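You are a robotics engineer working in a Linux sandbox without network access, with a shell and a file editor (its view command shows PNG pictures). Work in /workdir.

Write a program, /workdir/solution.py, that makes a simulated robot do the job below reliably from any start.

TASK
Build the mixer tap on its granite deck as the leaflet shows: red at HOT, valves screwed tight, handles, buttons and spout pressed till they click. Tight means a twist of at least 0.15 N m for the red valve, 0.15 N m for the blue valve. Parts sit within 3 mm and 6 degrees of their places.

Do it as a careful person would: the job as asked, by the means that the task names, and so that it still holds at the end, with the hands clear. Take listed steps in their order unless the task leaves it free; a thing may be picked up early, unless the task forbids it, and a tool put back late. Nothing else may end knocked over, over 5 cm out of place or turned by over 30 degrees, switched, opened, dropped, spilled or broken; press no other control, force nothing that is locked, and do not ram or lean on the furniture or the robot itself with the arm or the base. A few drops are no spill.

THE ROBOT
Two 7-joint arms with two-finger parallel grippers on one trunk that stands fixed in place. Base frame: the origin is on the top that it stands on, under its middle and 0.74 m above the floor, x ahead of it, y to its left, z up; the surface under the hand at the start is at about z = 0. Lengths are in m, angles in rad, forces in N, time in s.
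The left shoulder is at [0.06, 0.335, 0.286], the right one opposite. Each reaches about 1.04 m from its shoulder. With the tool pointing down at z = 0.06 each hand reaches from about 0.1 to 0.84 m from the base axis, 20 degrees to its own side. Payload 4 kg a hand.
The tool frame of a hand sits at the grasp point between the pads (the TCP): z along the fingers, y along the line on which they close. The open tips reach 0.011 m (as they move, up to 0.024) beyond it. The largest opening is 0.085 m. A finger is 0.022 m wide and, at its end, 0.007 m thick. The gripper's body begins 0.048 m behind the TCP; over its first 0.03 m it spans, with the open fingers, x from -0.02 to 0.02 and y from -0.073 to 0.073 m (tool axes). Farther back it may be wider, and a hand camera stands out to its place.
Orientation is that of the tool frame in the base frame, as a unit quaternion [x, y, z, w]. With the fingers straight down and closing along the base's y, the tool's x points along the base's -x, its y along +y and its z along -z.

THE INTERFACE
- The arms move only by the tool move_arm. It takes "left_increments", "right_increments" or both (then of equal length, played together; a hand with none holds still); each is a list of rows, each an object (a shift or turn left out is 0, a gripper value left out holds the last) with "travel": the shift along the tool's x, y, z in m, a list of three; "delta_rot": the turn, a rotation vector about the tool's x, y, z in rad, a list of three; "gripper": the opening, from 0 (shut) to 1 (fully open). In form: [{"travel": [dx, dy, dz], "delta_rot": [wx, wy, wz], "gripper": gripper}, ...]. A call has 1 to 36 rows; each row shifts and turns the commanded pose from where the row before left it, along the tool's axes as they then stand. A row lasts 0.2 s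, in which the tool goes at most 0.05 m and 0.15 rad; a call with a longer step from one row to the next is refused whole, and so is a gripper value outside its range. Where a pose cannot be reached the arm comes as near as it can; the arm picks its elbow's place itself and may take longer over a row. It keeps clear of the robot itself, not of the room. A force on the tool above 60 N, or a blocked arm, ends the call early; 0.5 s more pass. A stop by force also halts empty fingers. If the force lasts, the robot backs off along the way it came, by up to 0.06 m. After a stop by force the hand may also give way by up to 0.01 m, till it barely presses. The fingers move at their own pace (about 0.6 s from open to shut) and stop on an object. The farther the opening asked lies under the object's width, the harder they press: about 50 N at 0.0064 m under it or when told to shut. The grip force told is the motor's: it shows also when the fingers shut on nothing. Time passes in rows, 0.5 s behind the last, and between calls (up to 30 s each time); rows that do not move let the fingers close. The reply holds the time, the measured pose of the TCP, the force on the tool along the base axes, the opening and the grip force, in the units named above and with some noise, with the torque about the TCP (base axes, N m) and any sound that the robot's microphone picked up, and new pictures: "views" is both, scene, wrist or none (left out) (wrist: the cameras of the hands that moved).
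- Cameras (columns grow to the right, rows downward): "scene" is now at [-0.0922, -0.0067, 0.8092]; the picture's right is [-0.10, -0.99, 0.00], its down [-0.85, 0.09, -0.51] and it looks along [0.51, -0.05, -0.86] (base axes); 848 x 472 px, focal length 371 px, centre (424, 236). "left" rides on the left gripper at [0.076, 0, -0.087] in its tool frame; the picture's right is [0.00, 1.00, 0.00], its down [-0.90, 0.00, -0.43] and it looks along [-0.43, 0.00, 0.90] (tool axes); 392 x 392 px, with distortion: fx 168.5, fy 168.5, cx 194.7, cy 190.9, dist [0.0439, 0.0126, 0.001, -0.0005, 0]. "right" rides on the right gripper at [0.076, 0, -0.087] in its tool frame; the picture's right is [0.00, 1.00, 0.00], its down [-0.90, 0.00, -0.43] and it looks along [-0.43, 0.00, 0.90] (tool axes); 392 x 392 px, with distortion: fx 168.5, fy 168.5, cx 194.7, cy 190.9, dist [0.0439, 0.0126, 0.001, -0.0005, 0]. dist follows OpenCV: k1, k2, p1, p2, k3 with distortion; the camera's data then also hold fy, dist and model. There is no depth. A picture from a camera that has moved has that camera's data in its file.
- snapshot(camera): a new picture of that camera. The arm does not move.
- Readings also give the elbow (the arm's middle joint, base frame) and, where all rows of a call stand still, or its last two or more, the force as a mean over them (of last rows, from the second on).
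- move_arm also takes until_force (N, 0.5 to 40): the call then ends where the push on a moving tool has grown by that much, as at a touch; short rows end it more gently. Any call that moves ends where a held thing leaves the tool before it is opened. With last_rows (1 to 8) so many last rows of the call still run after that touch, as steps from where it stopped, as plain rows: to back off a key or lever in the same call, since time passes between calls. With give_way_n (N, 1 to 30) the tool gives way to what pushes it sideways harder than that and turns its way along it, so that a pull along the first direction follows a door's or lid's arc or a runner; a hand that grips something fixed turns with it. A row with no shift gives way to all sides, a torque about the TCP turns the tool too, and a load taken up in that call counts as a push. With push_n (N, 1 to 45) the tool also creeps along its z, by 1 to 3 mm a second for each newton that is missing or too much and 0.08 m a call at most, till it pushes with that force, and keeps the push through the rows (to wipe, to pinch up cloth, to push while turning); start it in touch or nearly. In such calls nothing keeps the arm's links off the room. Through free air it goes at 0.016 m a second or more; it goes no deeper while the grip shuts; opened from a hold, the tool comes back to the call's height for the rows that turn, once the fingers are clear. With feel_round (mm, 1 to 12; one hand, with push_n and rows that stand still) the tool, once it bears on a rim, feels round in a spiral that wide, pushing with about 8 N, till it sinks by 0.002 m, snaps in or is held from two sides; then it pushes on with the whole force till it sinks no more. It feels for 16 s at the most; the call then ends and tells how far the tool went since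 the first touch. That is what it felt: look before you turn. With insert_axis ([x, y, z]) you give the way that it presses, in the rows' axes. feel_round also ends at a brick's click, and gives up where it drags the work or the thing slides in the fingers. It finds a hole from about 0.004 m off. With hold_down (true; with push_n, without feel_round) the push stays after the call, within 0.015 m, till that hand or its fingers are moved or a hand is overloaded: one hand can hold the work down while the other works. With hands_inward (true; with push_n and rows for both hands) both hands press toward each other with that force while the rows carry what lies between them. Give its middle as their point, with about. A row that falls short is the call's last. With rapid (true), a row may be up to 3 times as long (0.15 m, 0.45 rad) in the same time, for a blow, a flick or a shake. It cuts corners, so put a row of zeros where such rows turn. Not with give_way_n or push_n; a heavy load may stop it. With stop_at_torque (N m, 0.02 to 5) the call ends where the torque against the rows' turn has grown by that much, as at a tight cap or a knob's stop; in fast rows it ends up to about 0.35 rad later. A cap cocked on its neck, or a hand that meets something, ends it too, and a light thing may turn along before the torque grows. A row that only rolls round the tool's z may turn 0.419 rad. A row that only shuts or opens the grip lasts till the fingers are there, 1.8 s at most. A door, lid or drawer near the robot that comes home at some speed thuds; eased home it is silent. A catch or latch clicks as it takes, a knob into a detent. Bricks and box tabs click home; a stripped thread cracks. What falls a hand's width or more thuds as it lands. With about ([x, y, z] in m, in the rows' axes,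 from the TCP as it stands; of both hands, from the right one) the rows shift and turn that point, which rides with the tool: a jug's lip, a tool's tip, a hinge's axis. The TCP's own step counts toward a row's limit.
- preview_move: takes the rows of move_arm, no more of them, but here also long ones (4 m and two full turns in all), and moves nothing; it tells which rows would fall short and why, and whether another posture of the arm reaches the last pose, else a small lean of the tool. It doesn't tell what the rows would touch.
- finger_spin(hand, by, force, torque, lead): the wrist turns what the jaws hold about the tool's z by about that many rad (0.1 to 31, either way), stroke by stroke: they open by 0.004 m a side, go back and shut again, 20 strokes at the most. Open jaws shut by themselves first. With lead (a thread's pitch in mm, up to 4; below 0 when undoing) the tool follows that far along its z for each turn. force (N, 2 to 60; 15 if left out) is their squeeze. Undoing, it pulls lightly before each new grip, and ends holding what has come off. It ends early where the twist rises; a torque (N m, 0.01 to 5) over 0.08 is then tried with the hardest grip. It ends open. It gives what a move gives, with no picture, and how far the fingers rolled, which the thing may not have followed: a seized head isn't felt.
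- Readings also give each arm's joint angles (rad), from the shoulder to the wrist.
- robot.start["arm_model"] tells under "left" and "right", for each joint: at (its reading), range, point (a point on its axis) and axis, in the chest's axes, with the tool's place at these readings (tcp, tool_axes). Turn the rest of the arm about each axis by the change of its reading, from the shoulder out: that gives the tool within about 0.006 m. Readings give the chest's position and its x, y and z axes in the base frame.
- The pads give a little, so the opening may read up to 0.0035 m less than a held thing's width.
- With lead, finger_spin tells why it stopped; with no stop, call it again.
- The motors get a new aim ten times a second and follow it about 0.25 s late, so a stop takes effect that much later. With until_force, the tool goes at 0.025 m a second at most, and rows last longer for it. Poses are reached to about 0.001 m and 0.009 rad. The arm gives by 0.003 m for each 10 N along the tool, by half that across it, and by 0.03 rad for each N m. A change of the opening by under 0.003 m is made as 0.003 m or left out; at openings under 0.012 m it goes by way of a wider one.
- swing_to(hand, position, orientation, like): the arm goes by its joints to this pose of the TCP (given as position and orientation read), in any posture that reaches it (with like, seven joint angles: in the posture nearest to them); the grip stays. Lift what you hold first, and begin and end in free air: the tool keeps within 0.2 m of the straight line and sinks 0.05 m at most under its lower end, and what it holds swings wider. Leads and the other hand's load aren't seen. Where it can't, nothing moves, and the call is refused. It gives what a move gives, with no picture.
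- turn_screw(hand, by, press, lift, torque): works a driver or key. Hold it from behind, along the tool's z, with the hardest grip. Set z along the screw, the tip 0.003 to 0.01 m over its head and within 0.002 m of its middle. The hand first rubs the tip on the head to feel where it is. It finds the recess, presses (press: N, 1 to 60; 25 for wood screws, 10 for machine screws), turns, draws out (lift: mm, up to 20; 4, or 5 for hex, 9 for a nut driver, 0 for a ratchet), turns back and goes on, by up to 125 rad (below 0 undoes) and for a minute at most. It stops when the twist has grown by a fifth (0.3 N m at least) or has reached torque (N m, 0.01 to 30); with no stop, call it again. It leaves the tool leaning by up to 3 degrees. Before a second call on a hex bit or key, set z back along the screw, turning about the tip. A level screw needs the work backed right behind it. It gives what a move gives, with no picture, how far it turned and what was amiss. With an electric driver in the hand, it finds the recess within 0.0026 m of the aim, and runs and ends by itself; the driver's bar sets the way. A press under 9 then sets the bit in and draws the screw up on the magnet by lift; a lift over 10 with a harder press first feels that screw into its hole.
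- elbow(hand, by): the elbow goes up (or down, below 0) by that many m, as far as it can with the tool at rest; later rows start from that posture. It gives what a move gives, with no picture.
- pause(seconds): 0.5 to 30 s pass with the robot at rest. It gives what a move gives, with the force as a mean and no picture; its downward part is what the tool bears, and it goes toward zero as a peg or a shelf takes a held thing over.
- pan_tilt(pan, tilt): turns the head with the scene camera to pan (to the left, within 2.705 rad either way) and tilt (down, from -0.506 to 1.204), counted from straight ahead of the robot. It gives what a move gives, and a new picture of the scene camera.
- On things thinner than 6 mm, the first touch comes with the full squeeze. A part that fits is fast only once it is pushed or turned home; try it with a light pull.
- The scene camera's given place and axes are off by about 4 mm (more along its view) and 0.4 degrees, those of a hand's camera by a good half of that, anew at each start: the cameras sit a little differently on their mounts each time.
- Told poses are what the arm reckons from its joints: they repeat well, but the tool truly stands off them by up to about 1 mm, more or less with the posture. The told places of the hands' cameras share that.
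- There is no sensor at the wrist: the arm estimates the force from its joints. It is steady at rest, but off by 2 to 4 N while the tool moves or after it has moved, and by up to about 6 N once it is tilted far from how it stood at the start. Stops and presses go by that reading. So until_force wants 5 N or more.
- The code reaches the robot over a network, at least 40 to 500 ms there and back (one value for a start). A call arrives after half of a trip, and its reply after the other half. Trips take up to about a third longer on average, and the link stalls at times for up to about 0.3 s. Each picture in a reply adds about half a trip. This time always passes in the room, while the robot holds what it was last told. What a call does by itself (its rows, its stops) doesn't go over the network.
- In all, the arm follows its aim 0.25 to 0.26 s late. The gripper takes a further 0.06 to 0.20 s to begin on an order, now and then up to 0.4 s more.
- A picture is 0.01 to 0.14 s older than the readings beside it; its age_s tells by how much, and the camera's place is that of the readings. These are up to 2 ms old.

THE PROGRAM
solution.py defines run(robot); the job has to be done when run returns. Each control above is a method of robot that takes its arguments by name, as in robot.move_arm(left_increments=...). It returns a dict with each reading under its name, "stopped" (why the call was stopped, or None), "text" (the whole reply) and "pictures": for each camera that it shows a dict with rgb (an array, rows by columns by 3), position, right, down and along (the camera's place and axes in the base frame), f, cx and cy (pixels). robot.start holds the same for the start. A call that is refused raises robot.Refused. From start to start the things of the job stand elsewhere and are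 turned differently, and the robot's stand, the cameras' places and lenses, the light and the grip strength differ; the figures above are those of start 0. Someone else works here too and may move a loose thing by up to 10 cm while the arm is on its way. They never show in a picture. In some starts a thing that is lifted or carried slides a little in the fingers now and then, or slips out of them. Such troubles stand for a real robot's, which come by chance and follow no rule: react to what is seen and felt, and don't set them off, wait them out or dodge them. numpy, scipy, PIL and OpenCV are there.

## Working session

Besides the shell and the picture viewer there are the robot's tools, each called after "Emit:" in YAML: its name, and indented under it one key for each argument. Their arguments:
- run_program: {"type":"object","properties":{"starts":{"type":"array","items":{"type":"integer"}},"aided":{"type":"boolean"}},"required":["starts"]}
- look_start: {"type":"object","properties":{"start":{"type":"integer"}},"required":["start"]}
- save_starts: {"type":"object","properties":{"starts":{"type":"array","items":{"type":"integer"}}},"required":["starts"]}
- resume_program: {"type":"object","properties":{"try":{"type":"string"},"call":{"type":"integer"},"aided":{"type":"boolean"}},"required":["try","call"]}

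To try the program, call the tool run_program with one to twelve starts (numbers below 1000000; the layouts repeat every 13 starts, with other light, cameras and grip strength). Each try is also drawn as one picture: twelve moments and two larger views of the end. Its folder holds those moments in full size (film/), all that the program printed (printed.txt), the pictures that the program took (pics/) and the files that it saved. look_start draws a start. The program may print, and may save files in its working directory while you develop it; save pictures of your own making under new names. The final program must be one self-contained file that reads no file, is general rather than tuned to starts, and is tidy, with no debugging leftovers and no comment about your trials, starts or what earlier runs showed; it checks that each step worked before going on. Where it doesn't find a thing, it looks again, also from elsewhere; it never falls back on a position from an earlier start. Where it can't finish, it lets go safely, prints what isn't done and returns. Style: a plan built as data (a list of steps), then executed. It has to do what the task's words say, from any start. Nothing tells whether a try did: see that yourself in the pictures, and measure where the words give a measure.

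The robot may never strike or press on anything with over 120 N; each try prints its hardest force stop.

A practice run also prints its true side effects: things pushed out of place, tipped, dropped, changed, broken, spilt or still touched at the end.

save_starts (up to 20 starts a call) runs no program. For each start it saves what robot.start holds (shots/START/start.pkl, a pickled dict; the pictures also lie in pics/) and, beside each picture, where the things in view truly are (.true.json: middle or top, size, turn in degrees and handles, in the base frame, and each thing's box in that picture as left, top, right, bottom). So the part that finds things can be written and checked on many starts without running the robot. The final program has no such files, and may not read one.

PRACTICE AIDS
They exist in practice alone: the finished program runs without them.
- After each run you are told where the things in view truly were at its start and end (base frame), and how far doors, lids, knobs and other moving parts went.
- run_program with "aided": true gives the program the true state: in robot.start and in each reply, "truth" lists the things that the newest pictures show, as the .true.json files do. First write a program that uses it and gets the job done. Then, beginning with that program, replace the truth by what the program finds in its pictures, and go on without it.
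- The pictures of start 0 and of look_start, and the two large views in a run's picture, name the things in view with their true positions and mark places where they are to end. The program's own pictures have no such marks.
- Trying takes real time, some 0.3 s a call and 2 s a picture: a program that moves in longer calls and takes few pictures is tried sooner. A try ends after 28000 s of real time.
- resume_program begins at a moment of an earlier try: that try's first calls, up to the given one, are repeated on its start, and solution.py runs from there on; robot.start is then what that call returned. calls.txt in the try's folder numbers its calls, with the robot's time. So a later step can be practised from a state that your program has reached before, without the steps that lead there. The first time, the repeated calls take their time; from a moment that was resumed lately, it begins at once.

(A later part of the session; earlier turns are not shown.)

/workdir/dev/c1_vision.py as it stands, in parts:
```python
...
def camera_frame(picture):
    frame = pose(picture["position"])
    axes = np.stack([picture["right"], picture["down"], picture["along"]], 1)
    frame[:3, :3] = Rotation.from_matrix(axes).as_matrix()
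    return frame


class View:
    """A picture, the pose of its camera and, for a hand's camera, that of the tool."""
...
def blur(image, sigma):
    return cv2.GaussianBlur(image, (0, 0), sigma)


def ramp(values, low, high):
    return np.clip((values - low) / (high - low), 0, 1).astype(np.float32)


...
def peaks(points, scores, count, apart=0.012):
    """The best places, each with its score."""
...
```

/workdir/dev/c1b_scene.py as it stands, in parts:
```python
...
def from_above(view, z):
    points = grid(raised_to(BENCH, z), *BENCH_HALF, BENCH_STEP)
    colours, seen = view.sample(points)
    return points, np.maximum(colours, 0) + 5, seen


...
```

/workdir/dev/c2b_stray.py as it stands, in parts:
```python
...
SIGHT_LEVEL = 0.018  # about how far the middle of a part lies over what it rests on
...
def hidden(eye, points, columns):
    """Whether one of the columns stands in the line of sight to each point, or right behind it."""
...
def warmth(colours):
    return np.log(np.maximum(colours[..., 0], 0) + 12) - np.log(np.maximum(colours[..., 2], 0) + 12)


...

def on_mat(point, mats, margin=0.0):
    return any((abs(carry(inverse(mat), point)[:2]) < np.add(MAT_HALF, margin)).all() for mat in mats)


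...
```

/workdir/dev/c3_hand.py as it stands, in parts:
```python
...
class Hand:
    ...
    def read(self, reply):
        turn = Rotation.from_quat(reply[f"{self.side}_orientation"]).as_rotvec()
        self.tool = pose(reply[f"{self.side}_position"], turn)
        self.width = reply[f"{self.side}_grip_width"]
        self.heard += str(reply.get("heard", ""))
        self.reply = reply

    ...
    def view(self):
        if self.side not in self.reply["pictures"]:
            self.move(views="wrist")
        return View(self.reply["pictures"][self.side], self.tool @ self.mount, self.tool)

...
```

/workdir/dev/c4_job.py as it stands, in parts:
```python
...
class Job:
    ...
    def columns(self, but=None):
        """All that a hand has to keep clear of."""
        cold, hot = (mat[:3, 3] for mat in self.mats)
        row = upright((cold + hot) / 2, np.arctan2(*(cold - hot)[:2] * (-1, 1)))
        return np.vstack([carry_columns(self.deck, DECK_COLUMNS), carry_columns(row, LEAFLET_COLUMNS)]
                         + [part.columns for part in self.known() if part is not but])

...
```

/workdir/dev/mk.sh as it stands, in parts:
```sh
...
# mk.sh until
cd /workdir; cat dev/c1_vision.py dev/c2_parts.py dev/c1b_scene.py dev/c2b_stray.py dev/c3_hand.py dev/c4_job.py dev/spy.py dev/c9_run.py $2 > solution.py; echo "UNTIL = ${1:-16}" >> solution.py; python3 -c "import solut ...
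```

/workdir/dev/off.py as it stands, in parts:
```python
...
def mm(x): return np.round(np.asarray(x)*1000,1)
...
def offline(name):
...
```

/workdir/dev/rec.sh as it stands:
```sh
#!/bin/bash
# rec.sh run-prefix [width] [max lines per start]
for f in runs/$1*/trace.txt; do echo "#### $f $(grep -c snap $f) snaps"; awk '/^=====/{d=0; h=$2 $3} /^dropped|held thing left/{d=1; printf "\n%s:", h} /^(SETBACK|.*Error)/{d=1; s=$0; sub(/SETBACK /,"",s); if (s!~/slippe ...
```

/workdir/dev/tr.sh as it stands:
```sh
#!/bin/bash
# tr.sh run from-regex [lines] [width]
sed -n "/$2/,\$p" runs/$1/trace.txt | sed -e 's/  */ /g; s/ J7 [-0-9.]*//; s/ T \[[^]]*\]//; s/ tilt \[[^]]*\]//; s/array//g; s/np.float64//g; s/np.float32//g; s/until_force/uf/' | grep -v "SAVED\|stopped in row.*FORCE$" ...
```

Emit:
run_program:
  starts: [26,28,31,37]
  aided: true

```text
start 26: the program ran to its end; ended at 677 s after 381 calls; force stops 2, the hardest at 158 N; side effects: none; picture: runs/027_start26/film.png
truly, at the start (base frame, m): granite tap deck middle [0.437, -0.135, 0.062], turned 124.0 degrees; cover plate middle [0.725, -0.352, 0.022], turned -139.0 degrees; flat rosette middle [0.723, -0.18, 0.014], turned 131.0 degrees; bell shroud middle [0.368, 0.144, 0.024], turned 133.0 degrees; spline sleeve middle [0.322, 0.193, 0.017], turned 133.0 degrees; flat rosette middle [0.667, -0.229, 0.014], turned 131.0 degrees; bell shroud middle [0.317, 0.096, 0.024], turned 133.0 degrees; spline sleeve middle [0.278, 0.152, 0.017], turned 133.0 degrees; tall spout collar middle [0.612, -0.291, 0.024], turned 131.0 degrees; spout bush middle [0.582, -0.363, 0.014], turned 131.0 degrees; red valve middle [0.712, -0.277, 0.04], turned 131.0 degrees; cross handle middle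 [0.257, 0.05, 0.026], turned 133.0 degrees; red button middle [0.234, 0.199, 0.018], turned 133.0 degrees; blue valve middle [0.765, -0.231, 0.04], turned 131.0 degrees; cross handle middle [0.199, -0.005, 0.026], turned 133.0 degrees; blue button middle [0.275, 0.239, 0.018], turned 133.0 degrees
truly, at the end (base frame, m): granite tap deck middle [0.437, -0.135, 0.062], turned 125.0 degrees; cover plate middle [0.437, -0.135, 0.078], turned 125.0 degrees; flat rosette middle [0.723, -0.18, 0.014], turned 131.0 degrees; bell shroud middle [0.368, 0.144, 0.024], turned 133.0 degrees; spline sleeve middle [0.322, 0.193, 0.017], turned 133.0 degrees; flat rosette middle [0.667, -0.229, 0.014], turned 131.0 degrees; bell shroud middle [0.317, 0.096, 0.024], turned 133.0 degrees; spline sleeve middle [0.278, 0.152, 0.017], turned 133.0 degrees; tall spout collar middle [0.612, -0.291, 0.024], turned 131.0 degrees; spout bush middle [0.582, -0.363, 0.014], turned 131.0 degrees; red valve middle [0.602, -0.224, 0.012], turned 121.0 degrees; cross handle middle [0.257, 0.05, 0.026], turned 133.0 degrees; red button middle [0.234, 0.199, 0.018], turned 133.0 degrees; blue valve middle [0.765, -0.231, 0.04], turned 131.0 degrees; cross handle middle [0.199, -0.005, 0.026], turned 133.0 degrees; blue button middle [0.275, 0.239, 0.018], turned 133.0 degrees
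Traceback (most recent call last):
  File "solution.py", line 1916, in run
    job.carry_out(step)
    ~~~~~~~~~~~~~^^^^^^
  File "solution.py", line 1773, in carry_out
    raise Setback(f"{step}: {trouble}")
<run_path>.Setback: red valve (hot): the fingers met something on their way down

start 28: the program ran to its end; ended at 1384 s after 642 calls; force stops 0; side effects: none; picture: runs/027_start28/film.png
truly, at the start (base frame, m): granite tap deck middle [0.459, 0.005, 0.062], turned 69.0 degrees; cover plate middle [0.445, -0.397, 0.022], turned 173.0 degrees; flat rosette middle [0.572, -0.28, 0.014], turned 83.0 degrees; bell shroud middle [0.565, 0.217, 0.024], turned 90.0 degrees; spline sleeve middle [0.565, 0.285, 0.017], turned 90.0 degrees; flat rosette middle [0.498, -0.271, 0.014], turned 83.0 degrees; bell shroud middle [0.495, 0.217, 0.024], turned 90.0 degrees; spline sleeve middle [0.505, 0.285, 0.017], turned 90.0 degrees; tall spout collar middle [0.415, -0.272, 0.024], turned 83.0 degrees; spout bush middle [0.341, -0.298, 0.014], turned 83.0 degrees; red valve middle [0.493, -0.337, 0.04], turned 83.0 degrees; cross handle middle [0.42, 0.225, 0.026], turned 90.0 degrees; red button middle [0.505, 0.35, 0.018], turned 90.0 degrees; blue valve middle [0.562, -0.346, 0.04], turned 83.0 degrees; cross handle middle [0.34, 0.225, 0.026], turned 90.0 degrees; blue button middle [0.562, 0.35, 0.018], turned 90.0 degrees
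truly, at the end (base frame, m): granite tap deck middle [0.459, 0.005, 0.062], turned 69.0 degrees; cover plate middle [0.459, 0.005, 0.078], turned -111.0 degrees; flat rosette middle [0.426, -0.08, 0.088], turned 114.0 degrees; bell shroud middle [0.426, -0.08, 0.108], turned -22.0 degrees; flat rosette middle [0.492, 0.089, 0.088], turned 157.0 degrees; bell shroud middle [0.492, 0.088, 0.108], turned -21.0 degrees; tall spout collar middle [0.46, 0.005, 0.098], turned 151.0 degrees; cross handle middle [0.427, -0.079, 0.14], turned -21.0 degrees; red button middle [0.427, -0.079, 0.159], turned -22.0 degrees; cross handle middle [0.492, 0.088, 0.14], turned 69.0 degrees; blue button middle [0.492, 0.088, 0.159], turned 137.0 degrees; swan neck spout middle [0.499, -0.011, 0.184], turned 69.0 degrees; valve board middle [0.452, -0.335, 0.012], turned 82.0 degrees

start 31: the program ran to its end; ended at 5374 s after 2254 calls; force stops 0; side effects: none; picture: runs/027_start31/film.png
truly, at the start (base frame, m): granite tap deck middle [0.475, 0.1, 0.062], turned 97.0 degrees; cover plate middle [0.478, -0.293, 0.022], turned -174.0 degrees; flat rosette middle [0.576, -0.151, 0.014], turned 96.0 degrees; bell shroud middle [0.565, 0.317, 0.024], turned 90.0 degrees; spline sleeve middle [0.565, 0.385, 0.017], turned 90.0 degrees; flat rosette middle [0.501, -0.159, 0.014], turned 96.0 degrees; bell shroud middle [0.495, 0.317, 0.024], turned 90.0 degrees; spline sleeve middle [0.505, 0.385, 0.017], turned 90.0 degrees; tall spout collar middle [0.421, -0.179, 0.024], turned 96.0 degrees; spout bush middle [0.355, -0.221, 0.014], turned 96.0 degrees; red valve middle [0.511, -0.224, 0.04], turned 96.0 degrees; cross handle middle [0.42,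 0.325, 0.026], turned 90.0 degrees; red button middle [0.505, 0.45, 0.018], turned 90.0 degrees; blue valve middle [0.581, -0.217, 0.04], turned 96.0 degrees; cross handle middle [0.34, 0.325, 0.026], turned 90.0 degrees; blue button middle [0.562, 0.45, 0.018], turned 90.0 degrees
truly, at the end (base frame, m): granite tap deck middle [0.475, 0.1, 0.062], turned 97.0 degrees; cover plate middle [0.475, 0.1, 0.078], turned -83.0 degrees; flat rosette middle [0.487, 0.01, 0.088], turned -173.0 degrees; bell shroud middle [0.486, 0.011, 0.108], turned 7.0 degrees; spline sleeve middle [0.486, 0.011, 0.131], turned -45.0 degrees; flat rosette middle [0.464, 0.189, 0.088], turned 157.0 degrees; bell shroud middle [0.464, 0.19, 0.108], turned 37.0 degrees; spline sleeve middle [0.464, 0.19, 0.131], turned -16.0 degrees; tall spout collar middle [0.421, -0.179, 0.024], turned 96.0 degrees; spout bush middle [0.355, -0.221, 0.014], turned 96.0 degrees; red valve middle [0.486, 0.01, 0.116], turned 157.0 degrees; cross handle middle [0.277, 0.136, 0.019], turned 180.0 degrees; red button middle [0.505, 0.45, 0.018], turned 90.0 degrees; cross handle middle [0.34, 0.325, 0.026], turned 90.0 degrees; blue button middle [0.562, 0.45, 0.018], turned 90.0 degrees; swan neck spout middle [0.371, 0.445, 0.091], turned 90.0 degrees
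Traceback (most recent call last):
  File "solution.py", line 1916, in run
    job.carry_out(step)
    ~~~~~~~~~~~~~^^^^^^
  File "solution.py", line 1773, in carry_out
    raise Setback(f"{step}: {trouble}")
<run_path>.Setback: cross handle (hot): the cross handle is not found

start 37: the program ran to its end; ended at 1133 s after 475 calls; force stops 0; side effects: none; picture: runs/027_start37/film.png
truly, at the start (base frame, m): granite tap deck middle [0.484, -0.128, 0.062], turned 128.0 degrees; cover plate middle [0.692, -0.405, 0.022], turned -137.0 degrees; flat rosette middle [0.684, -0.232, 0.014], turned 133.0 degrees; bell shroud middle [0.387, 0.058, 0.024], turned 135.0 degrees; spline sleeve middle [0.339, 0.106, 0.017], turned 135.0 degrees; flat rosette middle [0.629, -0.284, 0.014], turned 133.0 degrees; bell shroud middle [0.338, 0.009, 0.024], turned 135.0 degrees; spline sleeve middle [0.297, 0.064, 0.017], turned 135.0 degrees; tall spout collar middle [0.577, -0.348, 0.024], turned 133.0 degrees; spout bush middle [0.551, -0.422, 0.014], turned 133.0 degrees; red valve middle [0.677, -0.33, 0.04], turned 133.0 degrees; cross handle middle [0.279, -0.039, 0.026], turned 135.0 degrees; red button middle [0.251, 0.11, 0.018], turned 135.0 degrees; blue valve middle [0.728, -0.282, 0.04], turned 133.0 degrees; cross handle middle [0.223, -0.095, 0.026], turned 135.0 degrees; blue button middle [0.291, 0.15, 0.018], turned 135.0 degrees
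truly, at the end (base frame, m): 
Traceback (most recent call last):
  File "solution.py", line 1916, in run
    job.carry_out(step)
    ~~~~~~~~~~~~~^^^^^^
  File "solution.py", line 1773, in carry_out
    raise Setback(f"{step}: {trouble}")
<run_path>.Setback: cross handle (cold): no hand can carry the cross handle
```

```bash
cd /workdir; dev/rec.sh 027 600; grep -n -B7 -A3 "limit at 60" runs/027_start26/trace.txt | sed -e 's/  */ /g; s/ J7 [-0-9.]*//; s/ T \[[^]]*\]//; s/array//g; s/np.float64//g' | cut -c1-190
```

```text
#### runs/027_start26/trace.txt 0 snaps
 !it does not lie down !it does not lie down !it does not lie down
redvalve: s.16@113 [48 -89 -112]t90 A s.29@93 [-1 0 0]t90 P(r c13.32 l-0.48,-0.43 t90) !the fingers met something on the s.27@97 [-2 0 0]t90 P(r c13.38 l-0.48,-0.38 t90) !the fingers met something on the s.27@95 [-1 0 0]t90 P(r c13.29 l-0.48,-0.41 t90) !the fingers met something on the s.27@89 [0 0 -0]t90 P(r c7.03 l-0.48,0.87 t0) !the fingers met something on the s.26@96 [-1 0 0]t90 P(r c13.24 l-0.48,-0.38 t90) !the fingers met something on the s.27@98 [-1 0 0]t90 P(r c13.16 l-0.48,-0.36 t90) !the fingers met something on the s.27@98 [-2 0 -0 ]t90 P(r c13.48 l-0.48,-0.35 t90) !the fingers met
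#### runs/027_start28/trace.txt 5 snaps

redvalve: s.14@107 [33 -78 -94]t90 A s.3@93 [-0 0 -0]t90 P(r c2.08 l-0.59,0.83 t0) s.56@0 [0 -0 -1]t0 P(r c0.04 l0.0,-0 t0)
rosette(hot): s.0@0 [-64 57 -0]t0 A s.59@0 [0 -0 -1]t0 P(r c0 l0.0,-0 t0)
crosshandle: s.3@171 [-0 -0 -0]t170 P(r c14.81 l-0.68,0.81 t75) s.28@65 [0 -0 0]t66 P(r c1.93 l0.83,-0.16 t0) s.23@0 [0 -0 0]t0 P(r c0.32 l0.0,-0 t0)
crosshandle: s.34@0 [-0 -0 0]t0 P(r c0.23 l0.0,-0 t0)
bluebutton: s.0@124 A s.77@180 P(l c6.07 l0.83,-0.56 t90) s.53@91 [-0 -0 -0]t90 P(l c1.36 l0.75,-0.67 t0) s.75@0 [0 -0 0]t0 P(l c0.18 l0.0,0 t0) !the fingers did not close on it s.65@0 [0 -0 -0]t0 P(r c0.02 l0.0,-0 t0)
#### runs/027_start31/trace.txt 0 snaps

bluevalve: s.56@0 [0 0 -0]t0 P(r c0.07 l0.0,0 t0)
sleeve(hot): s.0@106 [34 15 -88]t0 A s.85@0 [-0 -0 0]t0 P(l c0 l0.0,-0 t0)
sleeve(cold): s.85@0 [-0 -0 -0]t0 P(l c0.12 l0.0,-0 t0)
crosshandle: s.0@65 [108 41 57]t0 A A s.09@65 [24 -160 306]t0 s.09@75 [52 -88 294]t0 A A A A s.12@78 [37 -16 -212]t67 s.11@79 [94 8 -177 ]t67 s.11@180 [-5 -181 68]t67 s.12@168 [216 -145 40]t67 s.09@11 [-68 190 -151]t67 s.14@84 [150 99 -134]t0 A s.09@80 [-253 -337 260 ]t67 s.0@83 [-251 -298 269]t67 A s.15@76 [51 -81 388 ]t67 A s.0@82 [-217 -303 273 ]t67 s.0@77 [-235 -370 260]t67 s.0@82 [-284 -353 280]t67 s.1@60 [-225 -443 248]t67 A s.1@85 [288 277 -300 ]t67 s.08@69 [-225 -423 360 ]t67 s.0@84 [-247 -329 312]t67 !the cross handle is not found s.0@68 [36 3 65]t0 A A s.07@77 [-52 -140 308]t0 s.08@7
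#### runs/027_start37/trace.txt 1 snaps

shroud(hot): s.58@22 [-0 0 -0]t22 P(r c1.23 l-0.13,-0.49 t0) s.56@0 [0 -0 -0]t0 P(r c0.54 l0.0,0 t0)
sleeve(cold): s.86@0 [0 0 -0]t0 P(r c0.21 l0.0,0 t0)
crosshandle: s.37@0 [0 0 0]t0 P(r c0.31 l0.0,0 t0)
crosshandle: s.0@87 A s.36@180 !no hand can carry the cross hand s.34@180 !no hand can carry the cross hand s.37@180 !no hand can carry the cross hand s.34@180 !no hand can carry the cross hand s.36@180 !no hand can carry the cross hand s.31@180 !no hand can carry the cross hand s.34@180 !no hand can carry the cross hand s.33@180 !no hand can carry the cross hand s.34@180 !no hand can carry the cross hand
```

```bash
cd /workdir; grep -n "stopped\|>>" runs/027_start26/trace.txt | grep -v "FORCE" | cut -c1-200 | head; dev/tr.sh 027_start26 "^foot" 200 150 | grep "^foot\|^felt\|^touched\|^pressed\|^proud\|^seen\|SETB" | tr '\n' ' ' | cut -c1-1500; grep -n "158\|hardest" runs/027_start26/printed.txt runs/027_start26/calls.txt | head -5 | cut -c1-200
```

```text
327:      >> heard: thud
369:      >> stopped in row 15 (right hand): the force on the tool passed its limit at 97 N (the readings are from after the stop)
398:      >> stopped in row 15 (right hand): the force on the tool passed its limit at 158 N (the readings are from after the stop)
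foot 17.1 proud 17.1 seen 0.28 touched 8.9 pressed 8.9 touched 25.5 pressed 25.5 touched 8.9 pressed 9.1 touched 25.5 pressed 26.0 touched 8.9 pressed 8.7 touched 25.6 pressed 25.9 SETBACK it does not lie down touched 9.2 pressed 9.4 touched 25.8 pressed 25.8 touched 9.4 pressed 9.2 touched 25.8 pressed 25.6 touched 9.2 pressed 9.0 touched 25.8 pressed 25.5 SETBACK it does not lie down touched 9.2 pressed 9.1 touched 25.8 pressed 25.7 touched 9.2 pressed 9.0 touched 25.6 pressed 25.4 touched 9.4 pressed 9.1 touched 25.8 pressed 25.5 SETBACK it does not lie down touched 9.0 pressed 9.0 touched 25.8 pressed 25.7 touched 9.4 pressed 9.6 
runs/027_start26/calls.txt:158:158 245.1 s move_arm
```

```bash
cd /workdir; sed -n 356,400p runs/027_start26/trace.txt | sed -e 's/  */ /g; s/ J7 [-0-9.]*//; s/ T \[[^]]*\]//; s/array//g; s/np.float64//g' | cut -c1-175 | grep -v "^spots" | sed -n '6,18p;36,45p'; sed -n 314,327p runs/027_start26/trace.txt | sed -e 's/  */ /g; s/ J7 [-0-9.]*//; s/ T \[[^]]*\]//' | cut -c1-150 | head -0; dev/tr.sh 027_start26 "^===== cover" 24 160
```

```text
267 422.3 R 13 [85.0] [ 613.9 -208.5 97.4] yaw -128.3 tilt [-1.8 -0.9] F [1.3, 1.4, 1.1] w 0.0851 0.2 pic39 
269 425.2 R 11 [85.0] [ 589.9 -208.7 97.1] yaw -53.7 tilt [ 1.8 -0.9] F [0.5, -0.4, 0.1] w 0.0851 0.0 pic40 
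study [ 602.2 -224.6 0. ] 4 ((0.27), 97, ([ 602. , -225. , 9.9]), 'TRUE [-2.1 0.9 0.3] yaw 2 tilt 90')
270 432.5 R 7 [ 590.2 -207.6 380.8] yaw -53.9 tilt [ 1.8 -0.9] F [0.7, -0.4, -0.6] w 0.0851 0.1 
271 434.9 R swing_to [ 419.1 -539.5 400.5] yaw -118.8 tilt [-1.7 -1. ] F [0.1, -0.6, 0.0] w 0.0851 0.1 
272 435.9 R pan_tilt {'pan': 0.0, 'tilt': 0.95} [ 419.7 -539. 400. ] yaw -118.7 tilt [-0.7 -2.7] F [0.5, -0.1, 0.3] w 0.0851 0.1 pic41 
plan right cost 13.38 lean -0.48 -0.38 to tilt 90 [ 656. -138.2 13.3] room -7.1
274 441.5 R 15 [44.5] [ 600.3 -224.8 93.8] yaw -151.2 tilt [-418.6 -231.5] F [3.5, -0.2, 1.0] w 0.0452 0.0 
 >> stopped in row 15 (right hand): the force on the tool passed its limit at 97 N (the readings are from after the stop)
275 442.6 R 11 {'until_force': 10} [ 600.7 -224.2 93.6] yaw -151.2 tilt [-417. -231.1] F [2.7, 1.2, 1.3] w 0.0452 0.3 
 >> stopped in row 3 (right hand): FORCE
276 444.1 R 4 [ 600.5 -224.3 143.7] yaw -151.2 tilt [-416.4 -232.9] F [1.9, -1.2, -0.2] w 0.0452 0.1 
SETBACK the fingers met something on their way down
299 492.4 R 11 [85.0] [ 589.9 -208.8 97.3] yaw -53.9 tilt [ 2.7 -3.6] F [1.5, 1.2, 1.1] w 0.0851 0.1 pic50 
study [ 602.2 -224.7 0. ] 4 ((0.27), 89, ([ 602.9, -224. , 12.7]), 'TRUE [ 0.6 0.4 -0.7] yaw 0 tilt 90')
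300 499.9 R 7 [ 591.4 -208.4 379.1] yaw -53.9 tilt [-4.5 0. ] F [0.6, 0.1, 1.8] w 0.0851 0.0 
301 503.0 R swing_to [ 420.6 -539.9 399.9] yaw -118.4 tilt [-1. 1.7] F [1.5, 0.4, 1.0] w 0.0851 0.0 
302 504.0 R pan_tilt {'pan': 0.0, 'tilt': 0.95} [ 420.5 -539.9 399.8] yaw -118.4 tilt [-1. 1.7] F [1.6, 0.3, 1.0] w 0.0851 0.0 pic51 
plan right cost 7.03 lean -0.48 0.87 to tilt 0 [ 621. -510. 0.] room -6.8
304 509.6 R 15 [44.5] [ 601.4 -224.6 93.9] yaw -149.1 tilt [-417.5 -248. ] F [2.4, -1.1, 1.3] w 0.0452 0.2 
 >> stopped in row 15 (right hand): the force on the tool passed its limit at 158 N (the readings are from after the stop)
305 510.7 R 11 {'until_force': 10} [ 601.6 -224.5 93.8] yaw -149.2 tilt [-417.9 -247.7] F [4.4, 0.5, 1.6] w 0.0452 0.5 
 >> stopped in row 3 (right hand): FORCE
===== cover plate (middle)
plan right cost 0.27 lean 0.0 0.0 to tilt 0 [ 436.9 -135. 73.1] room 15.8
40 77.6 R 13 [ 698.2 -413.3 117.3] yaw -139.0 F [2.4, -1.2, -0.3] w 0.0851 0.1 pic17 
A [-1.1 -0.2 -0. ] r[-0. 0. 1.7] 0.71
41 78.9 R 3 [72.0] [ 724.6 -351.9 57.8] yaw -139.0 F [1.6, -0.4, 1.0] w 0.072 0.0 pic18 
B [-0. -0.1 -0.3] r[-0. 0. -1.] 0.86 AB [-0. -0.1 -0.4] r[-0. 0. -1.5] 0.82
truth TRUE [-0.4 -0.8 0.4] yaw 0 tilt 0
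42 80.3 R 4 {'uf': 10} [ 723.7 -352.1 42. ] yaw -139.0 F [0.4, -0.5, 0.4] w 0.072 0.0 
43 81.1 R 1 [ 724.2 -352.1 38.5] yaw -139.0 F [0.9, -1.3, 1.1] w 0.072 0.1 
44 82.8 R 1 [0.0] [ 724.2 -352.1 38.2] yaw -139.0 F [1.2, -1.9, 0.6] w 0.056 42.5 
45 83.7 R 2 [ 723.8 -352.2 68.3] yaw -139.0 F [2.6, -0.1, -0.4] w 0.056 42.7 
46 87.9 R 18 [ 436.9 -136. 154.6] yaw 124.8 F [1.0, 0.0, -1.2] w 0.056 42.4 pic19 
deck [-0.2 -0.4 -0.4] r[0. 0. 0.3]
47 89.0 R 2 [ 436.2 -136.3 146.9] yaw 124.8 F [2.5, 0.1, -0.2] w 0.056 42.7 
48 89.8 R 1 [ 437.2 -135.2 146. ] yaw 124.5 F [1.7, 0.2, 0.4] w 0.056 42.4 
49 92.7 R 14 {'uf': 6} [ 437.7 -134.8 112.2] yaw 124.5 F [2.1, -0.2, -0.7] w 0.056 42.3 
foot 17.1
proud 17.1
50 93.6 R 1 [72.0] [ 437.5 -134.7 112.3] yaw 124.5 F [-0.1, -0.7, 1.4] w 0.0724 0.0 
51 94.8 R 3 [ 437.6 -135.2 141.2] yaw 124.5 F [0.5, -0.5, 0.5] w 0.0724 0.0 pic20 
deck [-0.2 -0. -0.2] r[0. 0. 1.2]
seen 0.28
52 96.1 R 3 [34.0] [ 487.9 -210.4 174.1] yaw 124.5 F [1.4, 0.7, 0.9] w 0.0344 0.1 
53 97.1 R 2 [ 487.4 -209.4 146.2] yaw 124.5 F [-0.5, 0.3, 0.6] w 0.0344 0.0 
```

View /workdir/runs/027_start26/film.png

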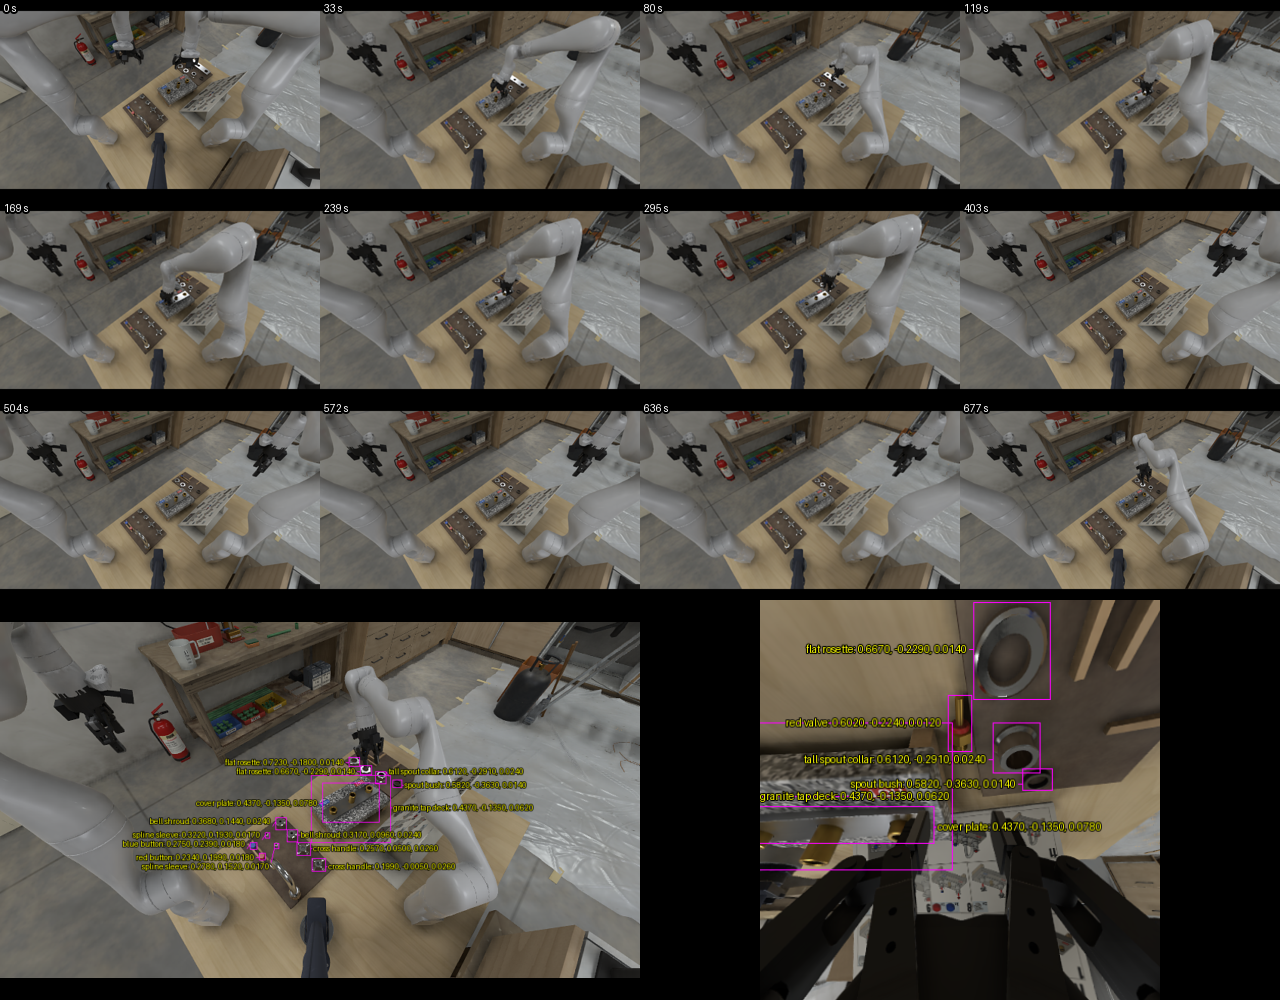

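```bash
cd /workdir; python3 - <<'EOF'
s=open('dev/c2b_stray.py').read()
i=s.index('def on_mat')
s=s[:i]+'''def new_spots(before, view, columns):
    """Places on the bench and the mats that were bare in one view of the head and no longer are in another."""
    (points, old, was_seen), (_, colours, seen) = (from_above(each, SIGHT_LEVEL) for each in (before, view))
    old, warm = blur(warmth(old), 0.7), blur(warmth(colours), 0.7)
    wood = np.percentile(old[seen], 90)
    bare = cv2.erode(np.uint8(was_seen & (old > 0.5 * wood)), np.ones((3, 3))) > 0
    change = blur(seen * bare * ramp(abs(warm - old) / wood, 0.25, 0.6), 1.5)
    spots = np.array([point for point, score in peaks(points, change, 10, 0.05) if score > 0.2]).reshape(-1, 3)
    return [spot * (1, 1, 0) for spot in spots if not hidden(view.eye, spot[None], columns)[0]]


'''+s[i:]
open('dev/c2b_stray.py','w').write(s)
EOF
cat > dev/t_ns.py <<'EOF'
exec(open('/workdir/dev/off.py').read())
import glob
ims=[]
for s in (26,28,37):
    run=f'027_start{s}'
    L=pickle.load(open(f'/workdir/runs/{run}/log.pkl','rb'))
    states=sorted(int(f.split('_')[-1][:-4]) for f in glob.glob(f'/workdir/state/{run}_*.pkl'))
    Hs=[l for l in L if l['cam']=='scene']; V=lambda l:View(l['pic'],camera_frame(l['pic']))
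    for l in Hs[1:7 if s==28 else 3]:
        job=offline(f"{run}_{max(n for n in states if n<=l['n'])}")
        sp=new_spots(V(Hs[0]),V(l),job.columns())
        print(s,l['tag'],[mm(p[:2]).round().tolist() for p in sp],[(t['name'],mm(t['centre']).round().tolist()) for t in l['read']['truth'] if t.get('tilt',0)>30 and 'leaf' not in t['name']])
EOF
python3 dev/t_ns.py; dev/tr.sh 027_start28 "^===== blue button" 200 150 | grep -B8 "did not close"
```

```text
26 red valve [] [('red valve', [602.0, -224.0, 12.0])]
26 red valve [] [('red valve', [602.0, -224.0, 12.0])]
28 red valve [[423.0, -183.0]] [('red valve', [420.0, -194.0, 12.0])]
28 cross handle [[513.0, -345.0], [375.0, 162.0], [564.0, -342.0], [402.0, -321.0], [450.0, -345.0], [609.0, -366.0]] [('cross handle', [365.0, 158.0, 18.0])]
28 cross handle [[513.0, -345.0], [600.0, -186.0], [564.0, -342.0], [402.0, -321.0], [450.0, -348.0]] [('cross handle', [589.0, -184.0, 19.0])]
28 blue button [[510.0, -345.0], [561.0, 453.0], [507.0, 351.0], [564.0, -342.0], [423.0, -339.0]] []
28 blue button [[510.0, -345.0], [540.0, 516.0], [507.0, 351.0], [564.0, -342.0], [402.0, -321.0]] [('blue button', [547.0, 517.0, 11.0])]
37 shroud [[693.0, -336.0], [423.0, 21.0], [729.0, -288.0], [780.0, -297.0]] []
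37 cross handle [[693.0, -336.0], [357.0, -141.0], [729.0, -288.0], [780.0, -297.0]] []
572 1249.7 R 3 [57.0] [ 418.7 -274.2 70.9] yaw -156.2 F [0.8, 0.0, 0.9] w 0.0576 0.0 pic172 
B [-0.7 0.1 0. ] r[-0. -0. -0.] 0.31 AB [-0.3 0.4 -0. ] r[ 0. -0. -0.] 0.34
truth TRUE [ 7.1 -60.7 0. ] yaw -1 tilt 0
573 1251.5 R 5 {'uf': 10} [ 417.3 -273.4 49. ] yaw -156.2 F [1.8, -2.1, 0.2] w 0.0576 0.1 
574 1252.4 R 1 [ 417.6 -273. 44.3] yaw -156.2 F [0.3, -2.7, 0.5] w 0.0576 0.1 
575 1253.6 R 1 [0.0] [ 417.4 -272.9 44.5] yaw -156.2 F [0.3, -2.7, 0.5] w 0.0 28.3 
576 1255.1 R 1 [57.0] [ 417.4 -272.9 44.4] yaw -156.2 F [0.3, -2.8, 0.5] w 0.0573 0.1 
577 1256.7 R 5 [ 417.3 -273.3 94.7] yaw -156.2 F [1.7, -0.2, -1.3] w 0.0573 0.1 pic173 
SETBACK the fingers did not close on it as they should
```

```bash
cd /workdir; ls; ls dev; wc -l dev/c*.py dev/spy* solution.py; cat dev/mk.sh
```

```text
dev
pics
runs
shots
solution.py
start0
state
v
bak4
bak5
base.py
c1_vision.py
c1b_scene.py
c2_parts.py
c2b_stray.py
c3_hand.py
c4_job.py
c4_job_old.py
c9_run.py
cal0.py
cases.pkl
crop.py
crop2.py
e1.py
e2.py
e3.py
e4.py
e5.py
geo.py
geo2.py
geo3.py
lib.py
mk.sh
mkcases.py
mkstud.py
notes.py
odd.py
off.py
old_stray.py
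p1.py
p2.py
p3.py
p4.py
rec.sh
show.py
spy.py
stud.pkl
stud_res.pkl
t_arm.py
t_bm.py
t_c.py
t_c2.py
t_c5.py
t_cal.py
t_find.py
t_m.py
t_ns.py
t_nut.py
t_ov.py
t_pf.py
t_rg.py
t_rg2.py
t_scene.py
t_so.py
t_sp2.py
t_sp3.py
t_spout.py
t_st.py
t_st2.py
t_stray.py
t_stray2.py
t_top.py
t_w.py
t_watch.py
t_watch2.py
t_watch3.py
tr.sh
x1.py
x2.py
x3.py
x4.py
x5.py
x6.py
   477 dev/c1_vision.py
    63 dev/c1b_scene.py
   185 dev/c2_parts.py
   174 dev/c2b_stray.py
   208 dev/c3_hand.py
   677 dev/c4_job.py
   405 dev/c4_job_old.py
   104 dev/c9_run.py
    69 dev/cal0.py
    17 dev/crop.py
    16 dev/crop2.py
    46 dev/spy.py
  1960 solution.py
  4401 total
#!/bin/bash
# mk.sh until
cd /workdir; cat dev/c1_vision.py dev/c2_parts.py dev/c1b_scene.py dev/c2b_stray.py dev/c3_hand.py dev/c4_job.py dev/spy.py dev/c9_run.py $2 > solution.py; echo "UNTIL = ${1:-16}" >> solution.py; python3 -c "import solution"
```

```bash
cd /workdir; cat dev/c3_hand.py
```

```text
# ----------------------------------------------------------------------------------------------
# A hand
# ----------------------------------------------------------------------------------------------

FULL_WIDTH = 0.085
TOOL_LENGTH = 0.31  # from the wrist to the TCP
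CAMERA_BEHIND = 0.076
ARM_STIFFNESS = 1400  # N / m, where it is least
HARDEST_STOP = 40  # N
REACH = (0.255, 0.705)  # from the shoulder to the wrist, with the elbow clear of its stops
ROLL_RANGE = 2.5  # how far the hand may roll either way from looking at its own shoulder
LEANS = sorted(np.arange(-0.8, 0.81, 0.02), key=abs)
PARK_POSTURE = [-0.5, 0.25, 0.0, 1.35, 0.0, 1.55, 1.57]
STILL = {"travel": [0, 0, 0]}
FINGERTIPS = [0, 1, 7, 8]  # among the discs of the hand's outline


def tip_depth(width):
    """How far the fingertips reach beyond the TCP at an opening."""
    return np.sqrt(0.05715 ** 2 - (width / 2 - 0.0049) ** 2) - 0.0317


def leaning(tips, yaw, lean, width):
    """The tool with its fingertips at a point, leant about its y; above 0, the camera comes to lie on top."""
    return tool_down(tips, yaw) @ pose(turn=(0, lean, 0)) @ pose((0, 0, -tip_depth(width)))


def hand_outline(width):
    """Discs that cover the hand from below, in its tool frame: x, y, z, radius."""
    tip, side = tip_depth(width), width / 2
    finger = [(x, side + 0.0035, tip, 0.004) for x in (-0.007, 0.007)]
    finger += [(x, side + 0.006, tip - 0.015, 0.006) for x in (-0.005, 0.005)]
    finger += [(0, side + 0.013, tip - 0.032, 0.013), (0, 0.035 + side / 2, -0.02, 0.015),
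               (0, 0.047 + side / 4, -0.04, 0.016)]
    body = [(0, 0, -0.048, 0.025), (0, 0, -0.078, 0.046), (0.085, 0, -0.08, 0.02), (0.04, 0, -0.13, 0.06),
            (0, 0, -0.19, 0.05), (0, 0, -0.25, 0.06), (0, 0, -0.31, 0.06)]
    return np.vstack([finger, np.multiply(finger, (1, -1, 1, 1)), body])


def gaps(tool, outline, columns):
    """How far each disc of an outline lies beside, and how far over, each upright column."""
    discs = carry_columns(tool, outline)[:, None]
    beside = norm(discs[..., :2] - columns[:, :2], axis=2) - discs[..., 3] - columns[:, 3]
    return beside, discs[..., 2] - discs[..., 3] * np.sin(tilt_of(tool)) - columns[:, 2]


def clearance(tool, outline, columns):
    return np.maximum(*gaps(tool, outline, columns)).min()


def lifted_clear(tool, outline, columns, margin=0.012):
    beside, over = gaps(tool, outline, columns)
    return shifted(tool, np.max(margin - over, where=beside < margin, initial=0) * UP)


def between(start, goal, share):
    change = inverse(start) @ goal
    return start @ pose(change[:3, 3] * share, turn_of(change) * share)


def rows_along(way, step, turn=0.14):
    rows = []
    for start, goal in zip(way, way[1:]):
        change = inverse(start) @ goal
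        shift, spin = change[:3, 3], turn_of(change)
        count = int(np.ceil(max(norm(shift) / step, norm(spin) / turn) - 1e-4))
        rows += [{"travel": (shift @ pose(turn=spin * i / count)[:3, :3] / count).tolist(),
                  "delta_rot": (spin / count).tolist()} for i in range(count)]
    return rows


class Hand:
    """An arm: its last readings, the pose that it was last sent to (`aim`) and its camera."""

    def __init__(self, robot, side):
        self.robot, self.side = robot, side
        self.sign = 1 if side == "left" else -1
        self.shoulder = np.add(robot.start["chest position"], robot.start["arm_model"][side]["point"][1])
        self.heard = ""
        self.read(robot.start)
        self.aim = self.tool
        self.mount = inverse(self.tool) @ camera_frame(robot.start["pictures"][side])
        self.calibrated = False

    def read(self, reply):
        turn = Rotation.from_quat(reply[f"{self.side}_orientation"]).as_rotvec()
        self.tool = pose(reply[f"{self.side}_position"], turn)
        self.width = reply[f"{self.side}_grip_width"]
        self.heard += str(reply.get("heard", ""))
        self.reply = reply

    def control(self, name, **arguments):
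        """Run one of the robot's own controls, after which the aim is wherever the tool stands."""
        self.read(getattr(self.robot, name)(hand=self.side, **arguments))
        self.aim = self.tool
        return self.reply

    def play(self, rows, views="none", **options):
        """Run rows. Tells whether they ran to their end."""
        while rows:
            batch, rows = rows[:36], rows[36:]
            self.read(self.robot.move_arm(**{f"{self.side}_increments": batch},
                                          views="none" if rows else views, **options))
            if self.reply["stopped"]:
                break
        off = inverse(self.aim) @ self.tool
        self.aim = between(self.aim, self.tool, 0.3 if norm(turn_of(off)) < 0.03 else 1)
        if self.reply["stopped"] or norm(off[:3, 3]) > 0.003:
            self.aim[:3, 3] = self.tool[:3, 3]
        return not self.reply["stopped"]

    def move(self, *goals, width=None, step=0.045, still=0, **options):
        rows = rows_along([self.aim, *goals], step)
        rows += [STILL] * (still if rows else max(still, 1))
        if width is not None:
            rows[0] = {**rows[0], "gripper": float(np.clip(width / FULL_WIDTH, 0, 1))}
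        self.aim = (self.aim, *goals)[-1]
        return self.play(rows, **options)

    def grip(self, width, **options):
        return self.play([{"gripper": float(np.clip(width / FULL_WIDTH, 0, 1))}], **options)

    def steer(self, goal, **options):
        """Go a short way to `goal`, making up for how far the tool stands off its aim."""
        return self.move(shifted(goal, self.aim[:3, 3] - self.tool[:3, 3]), **options)

    def rise(self, by, **options):
        return self.move(shifted(self.aim, by * UP), step=0.015, **options)

    def push(self, force, rows=15, **options):
        """Press straight down with a force."""
        return self.play([STILL] * rows, push_n=force, insert_axis=(-self.tool[2, :3]).tolist(), **options)

    def bear(self, force):
        """Go down on what the hand touches until it pushes back with a force. Faster rows overshoot the hardest stop."""
        step = 0.002 + 0.0003 * max(force - HARDEST_STOP, 0)
        return self.move(shifted(self.aim, -(force / ARM_STIFFNESS + 0.004) * UP), step=step, until_force=min(force, HARDEST_STOP))

    def view(self):
        if self.side not in self.reply["pictures"]:
            self.move(views="wrist")
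        return View(self.reply["pictures"][self.side], self.tool @ self.mount, self.tool)

    def look(self, *goals, **options):
        self.move(*goals, still=1, views="wrist", **options)
        return self.view()

    def bearing(self, point):
        x, y, _ = self.shoulder - point
        return np.arctan2(y, x)

    def roll(self, tool):
        """How far the hand is rolled from looking at its own shoulder."""
        return wrap(yaw_of(tool) - self.bearing(carry(tool, (0, 0, -TOOL_LENGTH))))

    def present_roll(self):
        by_joint = -self.sign * self.reply[f"{self.side}_joint angles"][6]
        return by_joint + wrap(self.roll(self.aim) - by_joint)

    def reaches(self, tool):
        return REACH[0] <= norm(carry(tool, (0, 0, -TOOL_LENGTH)) - self.shoulder) <= REACH[1]

    def manages(self, tool):
        return self.reaches(tool) and abs(self.roll(tool)) < ROLL_RANGE

    def strain(self, tool, outline, columns, lift):
        """How awkward it is to come down by `lift` to a pose; infinite where the arm can't."""
        if not (self.manages(tool) and self.manages(shifted(tool, lift * UP))):
            return np.inf
        room = clearance(tool, outline, columns)
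        return 0.1 * self.roll(tool) ** 2 + 80 * max(0.008 - room, 0) + 400 * max(-room, 0)

    def in_reach(self, tool):
        """The pose, leant to or from the shoulder as far as the arm needs to reach it."""
        axis = unit(np.cross(UP, self.shoulder - tool[:3, 3]))
        leant = (pose(tool[:3, 3], lean * axis) @ shifted(tool, -tool[:3, 3]) for lean in LEANS)
        return next(filter(self.reaches, leant), tool)

    def route(self, goal, outline, columns, start=None):
        """Up, across just clear of the columns and down to `goal`, rolling the way that the wrist allows."""
        rolls = self.present_roll() if start is None else self.roll(start), self.roll(goal)
        start = self.aim if start is None else start
        way = [start, goal]
        if abs(rolls[1] - rolls[0]) > 1 or norm((goal - start)[:3, 3]) > 0.1:
            middle = (start[:3, 3] + goal[:3, 3]) / 2
            way.insert(1, tool_down(middle, self.bearing(middle) + np.mean(rolls)))
        for height in np.arange(0.05, 0.45, 0.01):
            across = [self.in_reach(raised_to(point, max(point[2, 3], height))) for point in way]
            passed = (between(a, b, share) for a, b in zip(across, across[1:]) for share in np.linspace(0, 1, 12))
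            if all(clearance(tool, outline, columns) > 0.011 for tool in passed):
                break
        return across + [goal]

    def can_follow(self, way):
        rows = rows_along([self.aim, *way], 2.0, 3.0) or [STILL]
        try:
            return "fall short" not in self.robot.preview_move(**{f"{self.side}_increments": rows})["text"]
        except self.robot.Refused:
            return False

    def park(self):
        rest = tool_down((0.42, 0.54 * self.sign, 0.40), self.sign * (np.pi / 2 + 0.5))
        self.move(self.in_reach(raised_to(self.aim, max(self.aim[2, 3], 0.38))))
        self.control("swing_to", position=rest[:3, 3].tolist(),
                     orientation=Rotation.from_matrix(rest[:3, :3]).as_quat().tolist(), like=PARK_POSTURE)
        self.aim = rest
```

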